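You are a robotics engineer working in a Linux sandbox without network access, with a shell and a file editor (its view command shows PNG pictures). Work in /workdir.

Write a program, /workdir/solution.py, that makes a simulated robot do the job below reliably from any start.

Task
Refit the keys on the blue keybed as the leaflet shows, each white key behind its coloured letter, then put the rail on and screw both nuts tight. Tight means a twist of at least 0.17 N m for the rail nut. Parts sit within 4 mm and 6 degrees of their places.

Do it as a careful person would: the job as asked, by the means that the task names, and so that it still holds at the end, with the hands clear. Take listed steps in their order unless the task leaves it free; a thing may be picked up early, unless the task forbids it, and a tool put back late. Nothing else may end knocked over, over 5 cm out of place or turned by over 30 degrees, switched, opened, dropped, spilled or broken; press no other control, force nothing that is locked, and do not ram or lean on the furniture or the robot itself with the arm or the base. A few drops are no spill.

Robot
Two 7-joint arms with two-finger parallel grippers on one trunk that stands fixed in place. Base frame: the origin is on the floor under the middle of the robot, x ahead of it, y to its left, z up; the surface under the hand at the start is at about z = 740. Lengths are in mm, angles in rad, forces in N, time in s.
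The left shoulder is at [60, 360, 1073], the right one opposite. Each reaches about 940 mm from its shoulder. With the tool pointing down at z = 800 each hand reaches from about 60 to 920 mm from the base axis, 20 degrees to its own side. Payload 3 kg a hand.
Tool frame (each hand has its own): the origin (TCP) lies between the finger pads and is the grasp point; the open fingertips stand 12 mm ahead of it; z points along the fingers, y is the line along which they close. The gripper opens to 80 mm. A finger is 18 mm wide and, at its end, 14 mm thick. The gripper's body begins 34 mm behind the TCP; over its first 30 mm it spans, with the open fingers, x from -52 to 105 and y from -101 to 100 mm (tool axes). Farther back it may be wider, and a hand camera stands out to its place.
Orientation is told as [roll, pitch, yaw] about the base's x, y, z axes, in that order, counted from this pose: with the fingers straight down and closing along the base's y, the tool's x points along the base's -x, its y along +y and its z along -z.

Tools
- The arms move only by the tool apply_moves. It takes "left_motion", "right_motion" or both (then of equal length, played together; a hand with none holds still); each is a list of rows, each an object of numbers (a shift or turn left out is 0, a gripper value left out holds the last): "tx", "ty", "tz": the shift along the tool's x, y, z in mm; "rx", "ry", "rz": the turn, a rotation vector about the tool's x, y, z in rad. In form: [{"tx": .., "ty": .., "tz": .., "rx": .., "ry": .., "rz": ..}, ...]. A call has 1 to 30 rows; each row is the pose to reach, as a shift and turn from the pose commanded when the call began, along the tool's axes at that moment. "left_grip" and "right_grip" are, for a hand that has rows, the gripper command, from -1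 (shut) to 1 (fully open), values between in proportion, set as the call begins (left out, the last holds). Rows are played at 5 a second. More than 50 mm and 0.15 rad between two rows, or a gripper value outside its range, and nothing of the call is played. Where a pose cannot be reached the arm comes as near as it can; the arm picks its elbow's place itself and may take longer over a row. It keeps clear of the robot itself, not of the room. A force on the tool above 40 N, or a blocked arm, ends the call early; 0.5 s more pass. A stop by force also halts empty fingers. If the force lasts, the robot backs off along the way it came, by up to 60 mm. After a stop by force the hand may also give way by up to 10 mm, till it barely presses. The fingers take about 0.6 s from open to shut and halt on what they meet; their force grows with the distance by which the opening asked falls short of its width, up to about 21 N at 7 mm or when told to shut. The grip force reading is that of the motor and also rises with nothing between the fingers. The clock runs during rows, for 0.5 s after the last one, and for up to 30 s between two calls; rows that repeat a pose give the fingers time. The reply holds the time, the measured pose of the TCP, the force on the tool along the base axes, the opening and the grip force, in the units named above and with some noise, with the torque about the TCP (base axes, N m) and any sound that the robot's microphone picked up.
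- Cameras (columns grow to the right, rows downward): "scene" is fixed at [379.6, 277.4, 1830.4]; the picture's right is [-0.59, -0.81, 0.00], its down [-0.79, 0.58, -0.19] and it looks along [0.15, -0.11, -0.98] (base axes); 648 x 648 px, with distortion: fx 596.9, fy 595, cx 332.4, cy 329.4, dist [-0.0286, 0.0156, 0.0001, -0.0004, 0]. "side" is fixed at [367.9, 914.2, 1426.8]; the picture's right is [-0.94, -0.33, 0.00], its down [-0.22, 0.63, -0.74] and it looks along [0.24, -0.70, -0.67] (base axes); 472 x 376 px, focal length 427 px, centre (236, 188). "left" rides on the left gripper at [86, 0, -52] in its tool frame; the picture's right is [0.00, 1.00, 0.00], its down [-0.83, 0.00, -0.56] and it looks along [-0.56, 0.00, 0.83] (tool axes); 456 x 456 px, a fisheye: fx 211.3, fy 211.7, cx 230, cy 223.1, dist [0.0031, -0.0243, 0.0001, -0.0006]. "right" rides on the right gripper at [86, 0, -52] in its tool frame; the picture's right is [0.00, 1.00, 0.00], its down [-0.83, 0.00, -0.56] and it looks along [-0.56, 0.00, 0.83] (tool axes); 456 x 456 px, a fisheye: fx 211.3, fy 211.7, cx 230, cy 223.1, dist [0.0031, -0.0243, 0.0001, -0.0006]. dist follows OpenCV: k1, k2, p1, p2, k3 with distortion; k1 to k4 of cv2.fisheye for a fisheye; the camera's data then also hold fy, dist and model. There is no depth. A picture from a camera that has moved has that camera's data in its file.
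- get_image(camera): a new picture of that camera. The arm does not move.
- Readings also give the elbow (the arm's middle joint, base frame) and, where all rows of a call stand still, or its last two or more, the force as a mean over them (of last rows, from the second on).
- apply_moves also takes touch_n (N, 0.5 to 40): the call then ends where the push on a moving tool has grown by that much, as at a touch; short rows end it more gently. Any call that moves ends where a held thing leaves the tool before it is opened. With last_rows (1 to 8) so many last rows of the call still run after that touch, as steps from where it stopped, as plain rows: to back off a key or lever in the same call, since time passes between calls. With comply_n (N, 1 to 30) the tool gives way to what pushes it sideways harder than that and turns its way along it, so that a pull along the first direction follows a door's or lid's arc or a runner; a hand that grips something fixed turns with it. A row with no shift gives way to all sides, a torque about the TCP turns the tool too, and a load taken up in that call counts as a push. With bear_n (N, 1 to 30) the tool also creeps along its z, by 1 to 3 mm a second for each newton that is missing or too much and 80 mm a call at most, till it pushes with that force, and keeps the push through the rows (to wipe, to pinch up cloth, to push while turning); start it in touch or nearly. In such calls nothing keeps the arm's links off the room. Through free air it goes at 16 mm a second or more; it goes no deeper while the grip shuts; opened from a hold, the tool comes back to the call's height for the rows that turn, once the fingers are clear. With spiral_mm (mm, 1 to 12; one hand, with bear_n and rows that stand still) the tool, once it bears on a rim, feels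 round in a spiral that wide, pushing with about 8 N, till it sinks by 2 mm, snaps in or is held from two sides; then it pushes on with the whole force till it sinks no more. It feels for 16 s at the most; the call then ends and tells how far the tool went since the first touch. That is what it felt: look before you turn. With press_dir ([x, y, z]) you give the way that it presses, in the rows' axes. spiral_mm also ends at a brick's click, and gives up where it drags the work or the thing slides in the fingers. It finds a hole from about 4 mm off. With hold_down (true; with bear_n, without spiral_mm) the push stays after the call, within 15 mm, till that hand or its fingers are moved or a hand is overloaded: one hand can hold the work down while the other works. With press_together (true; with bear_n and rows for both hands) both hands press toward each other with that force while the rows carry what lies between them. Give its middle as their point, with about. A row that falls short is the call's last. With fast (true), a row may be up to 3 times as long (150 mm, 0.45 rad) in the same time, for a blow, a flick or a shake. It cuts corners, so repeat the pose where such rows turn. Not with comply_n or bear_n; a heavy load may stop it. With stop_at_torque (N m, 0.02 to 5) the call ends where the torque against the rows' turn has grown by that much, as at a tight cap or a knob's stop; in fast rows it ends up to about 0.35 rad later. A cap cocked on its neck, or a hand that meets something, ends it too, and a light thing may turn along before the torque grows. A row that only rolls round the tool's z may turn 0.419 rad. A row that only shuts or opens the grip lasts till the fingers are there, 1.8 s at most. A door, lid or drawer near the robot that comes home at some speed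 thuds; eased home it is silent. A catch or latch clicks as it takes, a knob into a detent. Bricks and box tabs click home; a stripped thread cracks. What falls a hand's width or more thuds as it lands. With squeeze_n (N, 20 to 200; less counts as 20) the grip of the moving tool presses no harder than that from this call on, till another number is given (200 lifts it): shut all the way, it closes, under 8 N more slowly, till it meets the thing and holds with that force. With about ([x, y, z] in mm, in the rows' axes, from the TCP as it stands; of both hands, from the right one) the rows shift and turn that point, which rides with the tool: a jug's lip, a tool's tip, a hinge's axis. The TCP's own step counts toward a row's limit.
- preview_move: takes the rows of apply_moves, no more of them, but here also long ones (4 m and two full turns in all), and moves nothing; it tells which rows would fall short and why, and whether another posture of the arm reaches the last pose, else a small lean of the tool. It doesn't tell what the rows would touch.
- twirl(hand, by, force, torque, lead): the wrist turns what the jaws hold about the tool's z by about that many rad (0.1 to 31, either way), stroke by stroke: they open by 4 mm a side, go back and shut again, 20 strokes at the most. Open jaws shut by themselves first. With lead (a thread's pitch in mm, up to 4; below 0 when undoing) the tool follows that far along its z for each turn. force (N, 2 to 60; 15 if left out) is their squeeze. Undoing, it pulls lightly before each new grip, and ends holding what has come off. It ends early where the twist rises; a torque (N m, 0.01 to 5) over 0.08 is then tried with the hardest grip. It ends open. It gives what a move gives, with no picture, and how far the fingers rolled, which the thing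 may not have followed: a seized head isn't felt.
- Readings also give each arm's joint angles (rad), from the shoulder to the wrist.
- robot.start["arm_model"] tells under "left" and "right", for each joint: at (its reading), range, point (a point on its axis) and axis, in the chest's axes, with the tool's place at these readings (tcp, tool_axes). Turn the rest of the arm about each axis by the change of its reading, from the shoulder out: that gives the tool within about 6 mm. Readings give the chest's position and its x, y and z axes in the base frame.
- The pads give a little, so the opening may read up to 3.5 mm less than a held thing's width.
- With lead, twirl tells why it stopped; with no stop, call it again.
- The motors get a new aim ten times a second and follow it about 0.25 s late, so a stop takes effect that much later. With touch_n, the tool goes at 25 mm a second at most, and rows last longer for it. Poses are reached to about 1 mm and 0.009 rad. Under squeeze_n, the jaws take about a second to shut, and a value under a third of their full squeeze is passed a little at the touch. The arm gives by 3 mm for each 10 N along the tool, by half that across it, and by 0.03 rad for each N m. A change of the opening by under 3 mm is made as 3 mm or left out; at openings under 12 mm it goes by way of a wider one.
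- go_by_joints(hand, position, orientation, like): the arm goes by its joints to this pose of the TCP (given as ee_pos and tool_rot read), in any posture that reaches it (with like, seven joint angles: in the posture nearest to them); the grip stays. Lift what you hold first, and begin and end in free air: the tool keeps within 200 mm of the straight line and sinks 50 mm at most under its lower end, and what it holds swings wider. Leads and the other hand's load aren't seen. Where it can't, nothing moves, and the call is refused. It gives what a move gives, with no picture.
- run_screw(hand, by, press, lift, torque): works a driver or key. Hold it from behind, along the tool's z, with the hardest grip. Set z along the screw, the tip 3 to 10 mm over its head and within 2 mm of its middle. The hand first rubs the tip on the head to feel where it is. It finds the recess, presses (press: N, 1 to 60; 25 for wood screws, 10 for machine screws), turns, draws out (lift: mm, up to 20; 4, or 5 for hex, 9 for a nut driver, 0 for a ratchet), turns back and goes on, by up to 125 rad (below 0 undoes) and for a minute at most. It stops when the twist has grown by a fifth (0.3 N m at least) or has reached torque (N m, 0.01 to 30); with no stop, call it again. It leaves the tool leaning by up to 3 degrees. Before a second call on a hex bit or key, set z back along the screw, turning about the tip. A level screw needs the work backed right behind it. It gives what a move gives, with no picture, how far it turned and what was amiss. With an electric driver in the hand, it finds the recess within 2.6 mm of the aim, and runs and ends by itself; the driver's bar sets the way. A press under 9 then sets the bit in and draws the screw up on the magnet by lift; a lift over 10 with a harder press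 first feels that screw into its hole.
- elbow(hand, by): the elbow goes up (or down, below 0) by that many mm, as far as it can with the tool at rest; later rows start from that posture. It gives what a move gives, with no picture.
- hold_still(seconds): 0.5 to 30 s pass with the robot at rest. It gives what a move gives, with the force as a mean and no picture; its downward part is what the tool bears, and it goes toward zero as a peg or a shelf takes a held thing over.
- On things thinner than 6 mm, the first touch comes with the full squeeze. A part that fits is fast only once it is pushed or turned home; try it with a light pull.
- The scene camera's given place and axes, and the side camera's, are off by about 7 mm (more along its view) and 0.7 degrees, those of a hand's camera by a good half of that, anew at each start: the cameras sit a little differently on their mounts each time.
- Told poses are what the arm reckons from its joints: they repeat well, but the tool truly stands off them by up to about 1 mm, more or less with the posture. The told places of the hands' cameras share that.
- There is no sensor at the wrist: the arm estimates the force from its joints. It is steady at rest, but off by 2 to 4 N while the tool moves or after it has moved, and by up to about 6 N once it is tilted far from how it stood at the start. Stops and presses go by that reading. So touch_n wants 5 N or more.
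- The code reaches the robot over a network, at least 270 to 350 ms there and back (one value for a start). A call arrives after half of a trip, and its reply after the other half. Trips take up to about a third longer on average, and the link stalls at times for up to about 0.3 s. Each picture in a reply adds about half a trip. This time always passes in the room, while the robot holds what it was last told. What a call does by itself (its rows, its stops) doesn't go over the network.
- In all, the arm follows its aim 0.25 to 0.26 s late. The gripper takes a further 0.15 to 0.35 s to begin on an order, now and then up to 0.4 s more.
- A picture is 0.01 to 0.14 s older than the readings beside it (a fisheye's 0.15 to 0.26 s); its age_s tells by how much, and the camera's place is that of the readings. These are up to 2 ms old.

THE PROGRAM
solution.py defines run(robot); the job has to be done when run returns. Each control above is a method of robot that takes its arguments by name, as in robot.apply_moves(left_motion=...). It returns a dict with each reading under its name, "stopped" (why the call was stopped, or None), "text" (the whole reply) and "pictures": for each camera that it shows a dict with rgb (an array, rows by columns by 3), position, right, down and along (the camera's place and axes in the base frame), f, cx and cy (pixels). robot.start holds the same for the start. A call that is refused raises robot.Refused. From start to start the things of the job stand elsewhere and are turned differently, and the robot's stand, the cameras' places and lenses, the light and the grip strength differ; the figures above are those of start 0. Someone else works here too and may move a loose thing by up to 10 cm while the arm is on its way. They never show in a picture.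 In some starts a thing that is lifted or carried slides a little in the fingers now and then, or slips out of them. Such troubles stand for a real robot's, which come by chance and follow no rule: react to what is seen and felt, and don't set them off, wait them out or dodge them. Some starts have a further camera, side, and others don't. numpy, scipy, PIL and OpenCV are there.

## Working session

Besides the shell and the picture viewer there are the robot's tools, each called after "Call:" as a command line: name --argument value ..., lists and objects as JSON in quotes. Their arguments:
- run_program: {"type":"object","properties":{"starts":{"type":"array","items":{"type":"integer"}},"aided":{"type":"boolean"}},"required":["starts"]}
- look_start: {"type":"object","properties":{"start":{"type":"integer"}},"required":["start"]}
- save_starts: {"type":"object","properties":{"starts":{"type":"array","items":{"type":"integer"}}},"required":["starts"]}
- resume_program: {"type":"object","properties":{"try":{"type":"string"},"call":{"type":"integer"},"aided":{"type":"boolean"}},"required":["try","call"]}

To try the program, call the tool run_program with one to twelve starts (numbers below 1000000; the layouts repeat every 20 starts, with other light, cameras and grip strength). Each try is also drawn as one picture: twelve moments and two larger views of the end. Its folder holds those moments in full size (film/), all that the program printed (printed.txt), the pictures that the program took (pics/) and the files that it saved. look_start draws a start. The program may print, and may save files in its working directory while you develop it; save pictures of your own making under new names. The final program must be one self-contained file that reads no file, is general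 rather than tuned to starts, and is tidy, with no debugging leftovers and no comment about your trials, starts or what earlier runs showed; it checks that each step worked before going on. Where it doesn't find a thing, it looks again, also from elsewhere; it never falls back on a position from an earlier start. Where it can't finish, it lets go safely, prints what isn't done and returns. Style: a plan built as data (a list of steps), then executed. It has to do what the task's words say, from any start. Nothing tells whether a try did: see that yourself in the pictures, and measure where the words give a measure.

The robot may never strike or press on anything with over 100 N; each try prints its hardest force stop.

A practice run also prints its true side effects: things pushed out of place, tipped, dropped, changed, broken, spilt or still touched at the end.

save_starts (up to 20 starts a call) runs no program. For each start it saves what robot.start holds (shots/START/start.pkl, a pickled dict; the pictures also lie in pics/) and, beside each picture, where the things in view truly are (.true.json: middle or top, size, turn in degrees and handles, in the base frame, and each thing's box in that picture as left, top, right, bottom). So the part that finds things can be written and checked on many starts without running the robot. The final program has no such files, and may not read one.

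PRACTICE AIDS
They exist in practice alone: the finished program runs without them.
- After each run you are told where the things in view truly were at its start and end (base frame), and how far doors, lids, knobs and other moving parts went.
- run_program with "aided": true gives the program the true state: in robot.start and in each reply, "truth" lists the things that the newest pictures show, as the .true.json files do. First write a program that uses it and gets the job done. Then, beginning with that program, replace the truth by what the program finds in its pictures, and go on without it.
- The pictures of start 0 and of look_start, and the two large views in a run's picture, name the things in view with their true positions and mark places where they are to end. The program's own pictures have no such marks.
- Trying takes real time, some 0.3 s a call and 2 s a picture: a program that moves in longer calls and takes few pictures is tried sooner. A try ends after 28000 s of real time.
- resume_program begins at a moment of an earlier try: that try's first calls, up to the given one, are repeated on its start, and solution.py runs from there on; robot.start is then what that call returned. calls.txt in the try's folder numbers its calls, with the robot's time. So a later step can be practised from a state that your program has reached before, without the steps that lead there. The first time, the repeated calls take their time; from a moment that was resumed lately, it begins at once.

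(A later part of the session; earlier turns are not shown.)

```bash
cd /workdir; ls; echo ----; cat dev/xlib.py; echo ----; cat dev/geo.py; echo ----; cat dev/mont.py
```

```text
dev
pics
runs
shots
solution.py
start0
v
----
import numpy as np, pickle, time
from scipy.spatial.transform import Rotation as Rot
R0 = np.diag([-1., 1., -1.])
def rpy(r, p, y): return Rot.from_euler('xyz', [r, p, y]).as_matrix() @ R0
class X:
    def __init__(s, robot):
        s.r = robot; s.last = robot.start; s.log = []
        s.cmd = {h: s.pose(h) for h in ('left', 'right')}
    def pose(s, h):
        return np.array(s.last[h + '_ee_pos'], float), rpy(*s.last[h + '_tool_rot'])
    def go(s, h, p, R, step=40, grip=None, hold=0, **kw):
        p0, Ra = s.cmd[h]; p = np.array(p, float)
        d = Ra.T @ (p - p0); w = Rot.from_matrix(Ra.T @ R).as_rotvec()
        n = int(max(1, np.ceil(np.linalg.norm(d) / step), np.ceil(np.linalg.norm(w) / .13)))
        rows = [dict(zip(('tx', 'ty', 'tz', 'rx', 'ry', 'rz'), map(float, np.r_[d, w] * (i + 1) / n))) for i in range(n)]
        rows += [rows[-1]] * hold
        a = {h + '_motion': rows}
        if grip is not None: a[h + '_grip'] = grip
        t = time.time()
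        s.last = s.r.apply_moves(**a, **kw)
        s.cmd[h] = (p, R)
        q, Q = s.pose(h)
        if s.last['stopped']: s.cmd[h] = (q, Q)
        print(h, 'go', p.round(1), 'err', (q - p).round(1), (Rot.from_matrix(Q @ R.T).as_rotvec()).round(3), 'F', s.last[h + '_force'], 'w', s.last[h + '_width'], s.last[h+'_finger_force'], s.last['stopped'], list(s.last.get('pictures', {})), 't', s.last['clock'], round(time.time() - t, 1))
        return s.last
    def pic(s, c, tag=''):
        t = time.time()
        r = s.r.get_image(camera=c)
        s.log.append(dict(tag=tag, cam=c, pic=r['pictures'][c], read={k: v for k, v in s.last.items() if k != 'pictures'}, truth=r.get('truth'), reply={k: v for k, v in r.items() if k != 'pictures'}))
        return r
    def save(s): pickle.dump(s.log, open('log.pkl', 'wb'))
----
import numpy as np, cv2, pickle
from scipy.spatial.transform import Rotation as Rot
def camR(p): 
    R=np.array([p['right'],p['down'],p['along']],float).T
    u,_,v=np.linalg.svd(R); return u@v
def projc(p,Q,K=None):
    f,fy,cx,cy=p['f'],p.get('fy',p['f']),p['cx'],p['cy']; k=np.array(p.get('dist',[0]*5),float)
    if K is not None:
        f+=K[0]; fy+=K[1]; cx+=K[2]; cy+=K[3]; k=k.copy(); k[0]+=K[4]; k[1]+=K[5]
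    x,y,z=Q[...,0],Q[...,1],Q[...,2]
    if p.get('model')=='fisheye':
        r=np.hypot(x,y)+1e-9; t=np.arctan2(r,z); t2=t*t
        s=t*(1+t2*(k[0]+t2*(k[1]+t2*(k[2]+t2*k[3]))))/r
        return np.stack([cx+f*s*x,cy+fy*s*y],-1)
    a,b=x/z,y/z; r2=a*a+b*b; s=1+r2*(k[0]+r2*(k[1]+r2*k[4]))
    return np.stack([cx+f*(a*s+2*k[2]*a*b+k[3]*(r2+2*a*a)),cy+fy*(b*s+k[2]*(r2+2*b*b)+2*k[3]*a*b)],-1)
def proj(p,P,m=None,K=None):
    Q=(np.asarray(P,float)-p['position'])@camR(p)
    if m is not None: Q=(Q-m[:3])@Rot.from_rotvec(m[3:6]).as_matrix()
    return projc(p,Q,K)
def frame(x,y,z,yaw):
    T=np.eye(4); T[:3,:3]=Rot.from_euler('z',yaw).as_matrix(); T[:3,3]=x,y,z; return T
def tf(T,P): return np.asarray(P,float)@T[:3,:3].T+T[:3,3]
def ortho(p,T,xr,yr,z,s,m=None,K=None):
    xs=np.arange(xr[0],xr[1],s); ys=np.arange(yr[1],yr[0],-s)
    X,Y=np.meshgrid(xs,ys); uv=proj(p,tf(T,np.stack([X,Y,X*0+z],-1)),m,K).astype(np.float32)
    return cv2.remap(np.ascontiguousarray(p['rgb'][:,:,::-1]),uv[...,0],uv[...,1],cv2.INTER_CUBIC)
def grid(im,xr,yr,s,st=20):
    im=im.copy()
    for x in range(int(np.ceil(xr[0]/st))*st,int(xr[1]),st):
        c=int(round((x-xr[0])/s)); ov=im.copy(); cv2.line(ov,(c,0),(c,im.shape[0]),(255,255,255),1); im=cv2.addWeighted(ov,.25,im,.75,0); cv2.putText(im,str(x),(c+2,12),0,.4,(0,255,255),1)
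    for y in range(int(np.ceil(yr[0]/st))*st,int(yr[1]),st):
        c=int(round((yr[1]-y)/s)); ov=im.copy(); cv2.line(ov,(0,c),(im.shape[1],c),(255,255,255),1); im=cv2.addWeighted(ov,.25,im,.75,0); cv2.putText(im,str(y),(2,c-2),0,.4,(0,255,255),1)
    return im
----
import pickle, sys, cv2, numpy as np
def mont(ims, cols, out, sc=1):
    ims=[cv2.resize(i,None,fx=sc,fy=sc,interpolation=cv2.INTER_CUBIC) if sc!=1 else i for i in ims]
    H=max(i.shape[0] for i in ims); W=max(i.shape[1] for i in ims)
    ims=[np.pad(i,((0,H-i.shape[0]),(0,W-i.shape[1]),(0,0))) for i in ims]
    while len(ims)%cols: ims.append(np.zeros_like(ims[0]))
    cv2.imwrite(out,np.vstack([np.hstack(ims[k:k+cols]) for k in range(0,len(ims),cols)]))
if __name__=='__main__':
    L=pickle.load(open(sys.argv[1],'rb'))
    idx=eval(sys.argv[2]); ims=[]
    for i in idx:
        im=np.ascontiguousarray(L[i]['pic']['rgb'][:,:,::-1]); cv2.putText(im,f"{i} {L[i]['tag']}",(5,20),0,.6,(0,255,255),1); ims.append(im)
    mont(ims,int(sys.argv[3]),'v/a.png',float(sys.argv[4]))
```

```bash
cd /workdir; cat dev/ba.py; echo -----; cat dev/t3.py; echo ----; cat solution.py; ls runs; cat shots/0/pics/000_scene.true.json | head -c 5000
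```

```text
import sys; sys.path.insert(0,'dev')
from geo import *; from mont import mont
from scipy.optimize import least_squares
from scipy import ndimage as ndi
def line(a,b,out,w,n,trim=.1):
    a=np.array(a,float);b=np.array(b,float); s=np.linspace(trim,1-trim,n)[:,None]
    return np.hstack([a+(b-a)*s,np.tile((b-a)/np.linalg.norm(b-a),(n,1)),np.tile(out,(n,1)),np.tile(w,(n,1))])
def rect(x0,x1,y0,y1,z,w,nx,ny,sides='fblr',trim=.15):
    o=[]
    if 'f' in sides:o.append(line((x0,y0,z),(x1,y0,z),(0,-1,0),w,nx,trim))
    if 'b' in sides:o.append(line((x0,y1,z),(x1,y1,z),(0,1,0),w,nx,trim))
    if 'l' in sides:o.append(line((x0,y0,z),(x0,y1,z),(-1,0,0),w,ny,trim))
    if 'r' in sides:o.append(line((x1,y0,z),(x1,y1,z),(1,0,0),w,ny,trim))
    return np.vstack(o)
def circ(x,y,z,r,w,n=16):
    a=np.arange(n)*2*np.pi/n; c,s=np.cos(a),np.sin(a)
    return np.c_[x+r*c,y+r*s,z+0*c,-s,c,0*c,c,s,0*c,np.tile(w,(n,1))]
def measure(p,T,S,m,K,R,gam=1):
    im=(p['rgb'].astype(np.float32)/255)**gam*255
    u=proj(p,tf(T,S[:,:3]),m,K); t=proj(p,tf(T,S[:,:3]+S[:,3:6]*.1),m,K)-u; o=proj(p,tf(T,S[:,:3]+S[:,6:9]*.1),m,K)-u
    t/=np.linalg.norm(t,axis=1)[:,None]; n=np.c_[-t[:,1],t[:,0]]; n*=np.sign((n*o).sum(1))[:,None]
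    d=np.arange(-R-1.5,R+1.6,.25); pr=0
    for k in (-1,0,1):
        q=(u[:,None]+n[:,None]*d[None,:,None]+t[:,None]*k).astype(np.float32)
        pr=pr+cv2.remap(im,q[...,0],q[...,1],cv2.INTER_CUBIC)/3
    pr=(pr*S[:,None,9:12]).sum(-1)
    g=-ndi.gaussian_filter1d(pr,2.5,axis=1,order=1,mode='nearest')*4
    k=np.argmax(g[:,5:-5],1)+5; i=np.arange(len(S)); a,b,c=g[i,k-1],g[i,k],g[i,k+1]
    off=d[k]+.25*.5*(a-c)/np.minimum(a-2*b+c,-1e-6)
    ok=(b>a)&(b>c)&(b>4)&(np.hypot(u[:,0]-228,u[:,1]-228)<215)&(u[:,1]<335)&~((u[:,1]>282)&(np.abs(u[:,0]-230)>65))
    return u+n*off[:,None],n,ok,b
def tips(p,T,P,m,K,R):
    g=p['rgb'].astype(np.float32)[:,:,1]; g=ndi.gaussian_filter(g,.8)-ndi.gaussian_filter(g,3)
    u=proj(p,tf(T,P),m,K); out=u.copy(); ok=np.zeros(len(u),bool)
    for j,(x,y) in enumerate(u):
        if np.hypot(x-228,y-228)>210 or y>300: continue
        x0,y0=int(round(x))-R,int(round(y))-R; w=g[y0:y0+2*R+1,x0:x0+2*R+1]; r,c=np.unravel_index(w.argmax(),w.shape)
        if w.max()<15 or min(r,c)==0 or max(r,c)==2*R: continue
        w=np.clip(g[y0+r-2:y0+r+3,x0+c-2:x0+c+3]-w.max()*.3,0,None); cy,cx=ndi.center_of_mass(w); out[j]=x0+c-2+cx,y0+r-2+cy; ok[j]=True
    return out,ok
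-----
from ba import *
L=pickle.load(open('runs/003_start19/log.pkl','rb'))[:20]
g0=dict(H=19,fz=20,fx0=-99,fx1=99,fy0=-81,fy1=-68,dy=-96.5,dp=23.5,dx=0,dr=8.3,wy=-18.7,by=9.5,ry=83,wz=41.5,rz=44,sp=13.7,x0=-87.1,x12=82.2,bz=28,bw=5.8,bl=5,px=120,py=107.5,rfz=28,rfy0=88,rfy1=99)
g0.update({f'x{i}':-85.9+13.65*i for i in range(12)}); g0.update({f'r{i}':-85.9+13.65*i for i in range(12)}); g0.update(r12=82.2,H=18.5,fx0=-97,fx1=97,fy0=-80,wy=-18.2,ry=81.7,rz=46,bz=27,bw=5.5,bl=4.5,rfy1=96.5,rfy0=86,z0=0)
names=list(g0); RED=(1,-.5,-.5)
DC=[(1,-.3,-.4),(.8,.2,-.4),(.7,.5,-.4),(0,.7,-.9),(-.5,1,-.2),None,None,(1,.1,.2)]
def model(g):
    xs=np.array([g[f'x{i}'] for i in range(13)]); xr=np.array([g[f'r{i}'] for i in range(13)]); isb=np.isin(np.arange(13),[1,3,6,8,10]); ys=np.where(isb,g['by'],g['wy'])
    S=[rect(g['fx0'],g['fx1'],g['fy0'],g['fy1'],g['fz'],RED,20,3)]
    S+=[circ((i-3.5)*g['dp']+g['dx'],g['dy'],g['H'],g['dr'],DC[i]) for i in range(8) if DC[i]]
    S+=[rect(x-g['bw'],x+g['bw'],y-g['bl'],y+g['bl'],g['bz'],RED,2,2,trim=.25) for x,y in zip(xs,ys)]
    S+=[line((-g['px'],-g['py'],g['H']),(g['px'],-g['py'],g['H']),(0,-1,0),(-.7,-.3,.3),20)]
    S+=[line((s*g['px'],-g['py'],g['H']),(s*g['px'],60,g['H']),(s,0,0),(-.7,-.3,.3),15) for s in (-1,1)]
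    S+=[rect(-95,95,g['rfy0'],g['rfy1'],g['rfz'],RED,15,3,'fb')]
    return np.vstack(S),np.r_[np.c_[xs,ys,xs*0+g['wz']],np.c_[xr,xs*0+g['ry'],xs*0+g['rz']]]
nv=len(L)
v0=np.r_[601,149,np.radians(-97),-1.2,-1.2,3,.001,.001,.003,np.zeros(6),list(g0.values()),np.zeros(nv*6)]
ng=len(names)
def un(v): return frame(v[0],v[1],740,v[2]),v[3:9],v[9:15],dict(zip(names,v[15:15+ng])),v[15+ng:].reshape(-1,6)
sig=np.r_[[5,5,.1],[4]*3,[.01]*3,[2,2,1,1,.01,.01],[{'dx':.001,'py':.001}.get(n,4) for n in names],np.tile([.4]*3+[.001]*3,nv)]
v=v0.copy()
for R in (4,3,2,1.5,1.5):
    T,m,K,g,dl=un(v); S,P=model(g); M=[]
    for i,l in enumerate(L):
        q,n,ok,b=measure(l['pic'],T,S,m+dl[i],K,R); 
        C=np.linalg.inv(T)@np.r_[l['pic']['position'],1]
        side=((C[:3]-S[:,:3])*S[:,6:9]).sum(1)
        flat=S[:,2]<g['H']+.01; flat&=(np.abs(S[:,0])<119)&(S[:,1]>-107)
        ok&=flat|(side<2)
        qt,okt=tips(l['pic'],T,P,m+dl[i],K,int(max(R,3))); M.append((q,n,ok,qt,okt))
    def res(v):
        T,m,K,g,dl=un(v); S,P=model(g); r=[]
        for i,(l,(q,n,ok,qt,okt)) in enumerate(zip(L,M)):
            r.append(((proj(l['pic'],tf(T,S[ok,:3]),m+dl[i],K)-q[ok])*n[ok]).sum(1)); r.append((proj(l['pic'],tf(T,P[okt]),m+dl[i],K)-qt[okt]).ravel()*.6)
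        return np.concatenate(r)
    for it in range(2):
        r=res(v); J=np.array([(res(v+np.eye(len(v))[k]*sig[k]*1e-3)-r)/1e-3 for k in range(len(v))]).T
        w=1/(1+(r/(R*.2))**2)**2/.25**2
        A=J.T@(J*w[:,None])+np.eye(len(v)); v=v-sig*np.linalg.solve(A,J.T@(w*r)+(v-v0)/sig)
    print(R,len(r),np.median(np.abs(r)))
T,m,K,g,dl=un(v); sd=np.sqrt(np.diag(np.linalg.inv(A)))*sig
print(v[:2],np.degrees(v[2]),m.round(4),K.round(4)); print({k:(round(float(x),2),round(float(s),2)) for (k,x),s in zip(g.items(),sd[15:])}); print(dl.std(0))
pickle.dump((T,m,K,g,dl),open('dev/ba19.pkl','wb'))
----
import numpy as np, pickle, time
from scipy.spatial.transform import Rotation as Rot
R0 = np.diag([-1., 1., -1.])
def rpy(r, p, y): return Rot.from_euler('xyz', [r, p, y]).as_matrix() @ R0
class X:
    def __init__(s, robot):
        s.r = robot; s.last = robot.start; s.log = []
        s.cmd = {h: s.pose(h) for h in ('left', 'right')}
    def pose(s, h):
        return np.array(s.last[h + '_ee_pos'], float), rpy(*s.last[h + '_tool_rot'])
    def go(s, h, p, R, step=40, grip=None, hold=0, **kw):
        p0, Ra = s.cmd[h]; p = np.array(p, float)
        d = Ra.T @ (p - p0); w = Rot.from_matrix(Ra.T @ R).as_rotvec()
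        n = int(max(1, np.ceil(np.linalg.norm(d) / step), np.ceil(np.linalg.norm(w) / .13)))
        rows = [dict(zip(('tx', 'ty', 'tz', 'rx', 'ry', 'rz'), map(float, np.r_[d, w] * (i + 1) / n))) for i in range(n)]
        rows += [rows[-1]] * hold
        a = {h + '_motion': rows}
        if grip is not None: a[h + '_grip'] = grip
        t = time.time()
        s.last = s.r.apply_moves(**a, **kw)
        s.cmd[h] = (p, R)
        q, Q = s.pose(h)
        if s.last['stopped']: s.cmd[h] = (q, Q)
        print(h, 'go', p.round(1), 'err', (q - p).round(1), (Rot.from_matrix(Q @ R.T).as_rotvec()).round(3), 'F', s.last[h + '_force'], 'w', s.last[h + '_width'], s.last[h+'_finger_force'], s.last['stopped'], list(s.last.get('pictures', {})), 't', s.last['clock'], round(time.time() - t, 1))
        return s.last
    def pic(s, c, tag=''):
        t = time.time()
        r = s.r.get_image(camera=c)
        s.log.append(dict(tag=tag, cam=c, pic=r['pictures'][c], read={k: v for k, v in s.last.items() if k != 'pictures'}, truth=r.get('truth'), reply={k: v for k, v in r.items() if k != 'pictures'}))
        return r
    def save(s): pickle.dump(s.log, open('log.pkl', 'wb'))
def run(robot):
    x = X(robot)
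    g = lambda w: w / 40 - 1
    def bedT():
        t = [t for t in x.pic('scene')['truth'] if 'keybed' in t['name']][0]; print('BED', t['centre'], t['yaw'])
        RB = Rot.from_euler('z', t['yaw'], degrees=True).as_matrix(); B = np.array([*t['centre'][:2], 740.])
        return (lambda a, b, c: B + RB @ np.array([a, b, c])), np.radians(t['yaw'] + 90)
    x.go('right', [400, -560, 1020], rpy(0, 0, 0))
    h = 'left'; bed, yaw = bedT()
    for d in (760, 785, 795, 802):
        x.go(h, [60 + d * np.cos(.35), 360 - d * np.sin(.35), 850], rpy(0, 0, 0))
    R = rpy(0, -.22, yaw)
    x.go(h, bed(-108, 82, 110), R, grip=g(32)); x.pic(h)
    x.go(h, bed(-108, 82, 60), R, step=8, touch_n=6); x.go(h, x.cmd[h][0], R, grip=-1, hold=3); x.pic(h)
    for k in range(3):
        x.go(h, x.cmd[h][0] + [-27, 0, 0], R, step=5); print(x.last[h + '_torque']); bedT()
    x.go(h, x.cmd[h][0], R, grip=g(32), hold=2); x.go(h, x.cmd[h][0] + [0, 0, 60], R)
    bed, yaw = bedT(); R = rpy(0, 0, yaw)
    x.go(h, bed(0, -45, 110), R, grip=1); x.go(h, bed(0, -45, 40), R); x.go(h, bed(0, -45, 25), R, step=3, touch_n=12)
    x.go(h, x.cmd[h][0] + [-10, 0, 0], R, step=2, bear_n=15); bedT()
    x.go(h, x.cmd[h][0] + [0, 0, 100], R)
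    x.save()
002_start7
003_start19
004_start19
005_start19
006_start0
006_start1
006_start13
006_start14
006_start17
006_start7
007_start4
{"time_s": 0.0, "things": [{"name": "blue keybed", "centre": [689.0, 141.0, 781.0], "size": [240.0, 215.0, 83.0], "yaw": -94.0, "tilt": 0, "foot_top_z": [740.0, 823.0], "box": [274, 187, 358, 312]}, {"name": "red dot key", "centre": [620.0, -127.0, 759.0], "size": [22.0, 180.0, 20.0], "yaw": -90.0, "tilt": 0, "foot_top_z": [749.0, 769.0], "box": [401, 181, 468, 258]}, {"name": "black key", "centre": [631.0, 516.0, 764.0], "size": [12.0, 128.0, 31.0], "yaw": -91.0, "tilt": 0, "foot_top_z": [749.0, 780.0], "box": [127, 381, 173, 443]}, {"name": "orange dot key", "centre": [604.0, 470.0, 759.0], "size": [22.0, 180.0, 20.0], "yaw": -91.0, "tilt": 0, "foot_top_z": [749.0, 769.0], "box": [150, 366, 213, 453]}, {"name": "black key", "centre": [646.0, -80.0, 764.0], "size": [12.0, 128.0, 31.0], "yaw": -90.0, "tilt": 0, "foot_top_z": [749.0, 780.0], "box": [383, 192, 430, 250]}, {"name": "yellow dot key", "centre": [600.0, 329.0, 759.0], "size": [23.0, 180.0, 20.0], "yaw": -91.0, "tilt": 0, "foot_top_z": [749.0, 769.0], "box": [251, 378, 277, 408]}, {"name": "green dot key", "centre": [620.0, -268.0, 759.0], "size": [22.0, 180.0, 20.0], "yaw": -90.0, "tilt": 0, "foot_top_z": [749.0, 769.0], "box": [456, 141, 526, 217]}, {"name": "black key", "centre": [627.0, 375.0, 764.0], "size": [12.0, 128.0, 31.0], "yaw": -91.0, "tilt": 0, "foot_top_z": [749.0, 780.0], "box": [193, 338, 238, 398]}, {"name": "teal dot key", "centre": [640.0, 581.0, 759.0], "size": [22.0, 180.0, 20.0], "yaw": -90.0, "tilt": 0, "foot_top_z": [749.0, 769.0], "box": [86, 387, 151, 474]}, {"name": "black key", "centre": [646.0, -221.0, 764.0], "size": [12.0, 128.0, 31.0], "yaw":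 -90.0, "tilt": 0, "foot_top_z": [749.0, 780.0], "box": [440, 153, 487, 209]}, {"name": "blue dot key", "centre": [643.0, -31.0, 759.0], "size": [22.0, 180.0, 20.0], "yaw": 85.0, "tilt": 0, "foot_top_z": [749.0, 769.0], "box": [357, 195, 415, 279]}, {"name": "black key", "centre": [780.0, -94.0, 764.0], "size": [12.0, 128.0, 31.0], "yaw": 0.0, "tilt": 0, "foot_top_z": [749.0, 780.0], "box": [342, 142, 398, 187]}, {"name": "purple dot key", "centre": [609.0, -168.0, 759.0], "size": [22.0, 180.0, 20.0], "yaw": 88.0, "tilt": 0, "foot_top_z": [749.0, 769.0], "box": [422, 169, 484, 251]}, {"name": "pink dot key", "centre": [603.0, 423.0, 759.0], "size": [22.0, 180.0, 20.0], "yaw": -91.0, "tilt": 0, "foot_top_z": [749.0, 769.0], "box": [169, 349, 235, 438]}, {"name": "key rail", "centre": [763.0, 442.0, 763.0], "size": [240.0, 32.0, 12.0], "yaw": -91.0, "tilt": 0, "foot_top_z": [757.0, 769.0], "box": [84, 297, 184, 374]}, {"name": "rail nut", "centre": [780.0, -210.0, 756.0], "size": [24.0, 24.0, 14.0], "yaw": -90.0, "tilt": 0, "foot_top_z": [749.0, 763.0], "box": [411, 127, 423, 140]}]}
```

```bash
cd /workdir; python3 dev/mont.py runs/006_start1/log.pkl "range(13)" 4 1; python3 - <<'E'
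import pickle
L=pickle.load(open('runs/006_start1/log.pkl','rb'))
for l in L: print(l['tag'],l['cam'],l['read'][('left' if l['cam']=='scene' else l['cam'])+'_ee_pos'])
print({k:(v if k!='rgb' else v.shape) for k,v in L[0]['pic'].items()})
s=pickle.load(open('shots/0/start.pkl','rb'))
print(s.keys()); print(s['arm_model']['left'])
E
```

```text
survey left [718.5, 325.3, 949.6]
survey left [688.9, 194.7, 899.9]
survey left [688.5, 295.0, 900.4]
survey left [728.6, 475.0, 930.3]
survey left [699.3, 505.2, 900.1]
survey left [729.0, 595.0, 930.6]
survey right [682.6, 40.5, 951.4]
survey right [615.1, 129.0, 900.8]
survey right [659.4, 73.9, 899.9]
survey right [729.1, -84.1, 930.1]
survey right [699.2, -114.3, 900.1]
survey right [728.7, -204.4, 930.1]
scene scene [401.0, 561.1, 1019.4]
{'position': array([ 631.9,  324.3, 1001.8]), 'right': array([ 2.e-04,  1.e+00, -2.e-04]), 'down': array([ 8.264e-01, -1.000e-04,  5.630e-01]), 'along': array([ 5.630e-01, -3.000e-04, -8.264e-01]), 'f': 211.3, 'cx': 230.0, 'cy': 223.1, 'fy': 211.7, 'dist': array([ 0.0031, -0.0243,  0.0001, -0.0006]), 'model': 'fisheye', 'age_s': 0.229, 'rgb': (456, 456, 3)}
dict_keys(['stopped', 'text', 'clock', 'left_ee_pos', 'left_tool_rot', 'left_force', 'left_torque', 'left_width', 'left_finger_force', 'left_joint angles', 'left_elbow', 'right_ee_pos', 'right_tool_rot', 'right_force', 'right_torque', 'right_width', 'right_finger_force', 'right_joint angles', 'right_elbow', 'chest position', 'chest axes', 'pictures', 'arm_model'])
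{'at': [0.12758, 0.04538, 0.08779, 2.0916, -0.00471, 1.00601, 0.21747], 'range': [[-2.86234, 2.86234], [-1.72788, 1.72788], [-2.86234, 2.86234], [0.10472, 3.03687], [-2.86234, 2.86234], [-0.57596, 3.12414], [-3.64774, 2.07694]], 'point': [[60.0, 360.0, 0.0], [60.0, 360.0, 0.0], [74.2, 358.2, 315.7], [154.7, 340.5, 311.9], [514.5, 261.3, 175.6], [514.5, 261.3, 175.6], [600.3, 242.3, 68.5]], 'axis': [[0.0, 0.0, -1.0], [0.1273, 0.9919, 0.0], [-0.045, 0.0058, -0.999], [0.2137, 0.9769, -0.004], [-0.8241, 0.1825, 0.5363], [0.2162, 0.9764, 0.0], [0.0012, -0.0002, 1.0]], 'slides': [False, False, False, False, False, False, False], 'tcp': [600.1, 242.3, -31.5], 'tool_axes': [[-1.0, 0.0004, 0.0012], [0.0004, 1.0, 0.0002], [-0.0012, 0.0002, -1.0]]}
```

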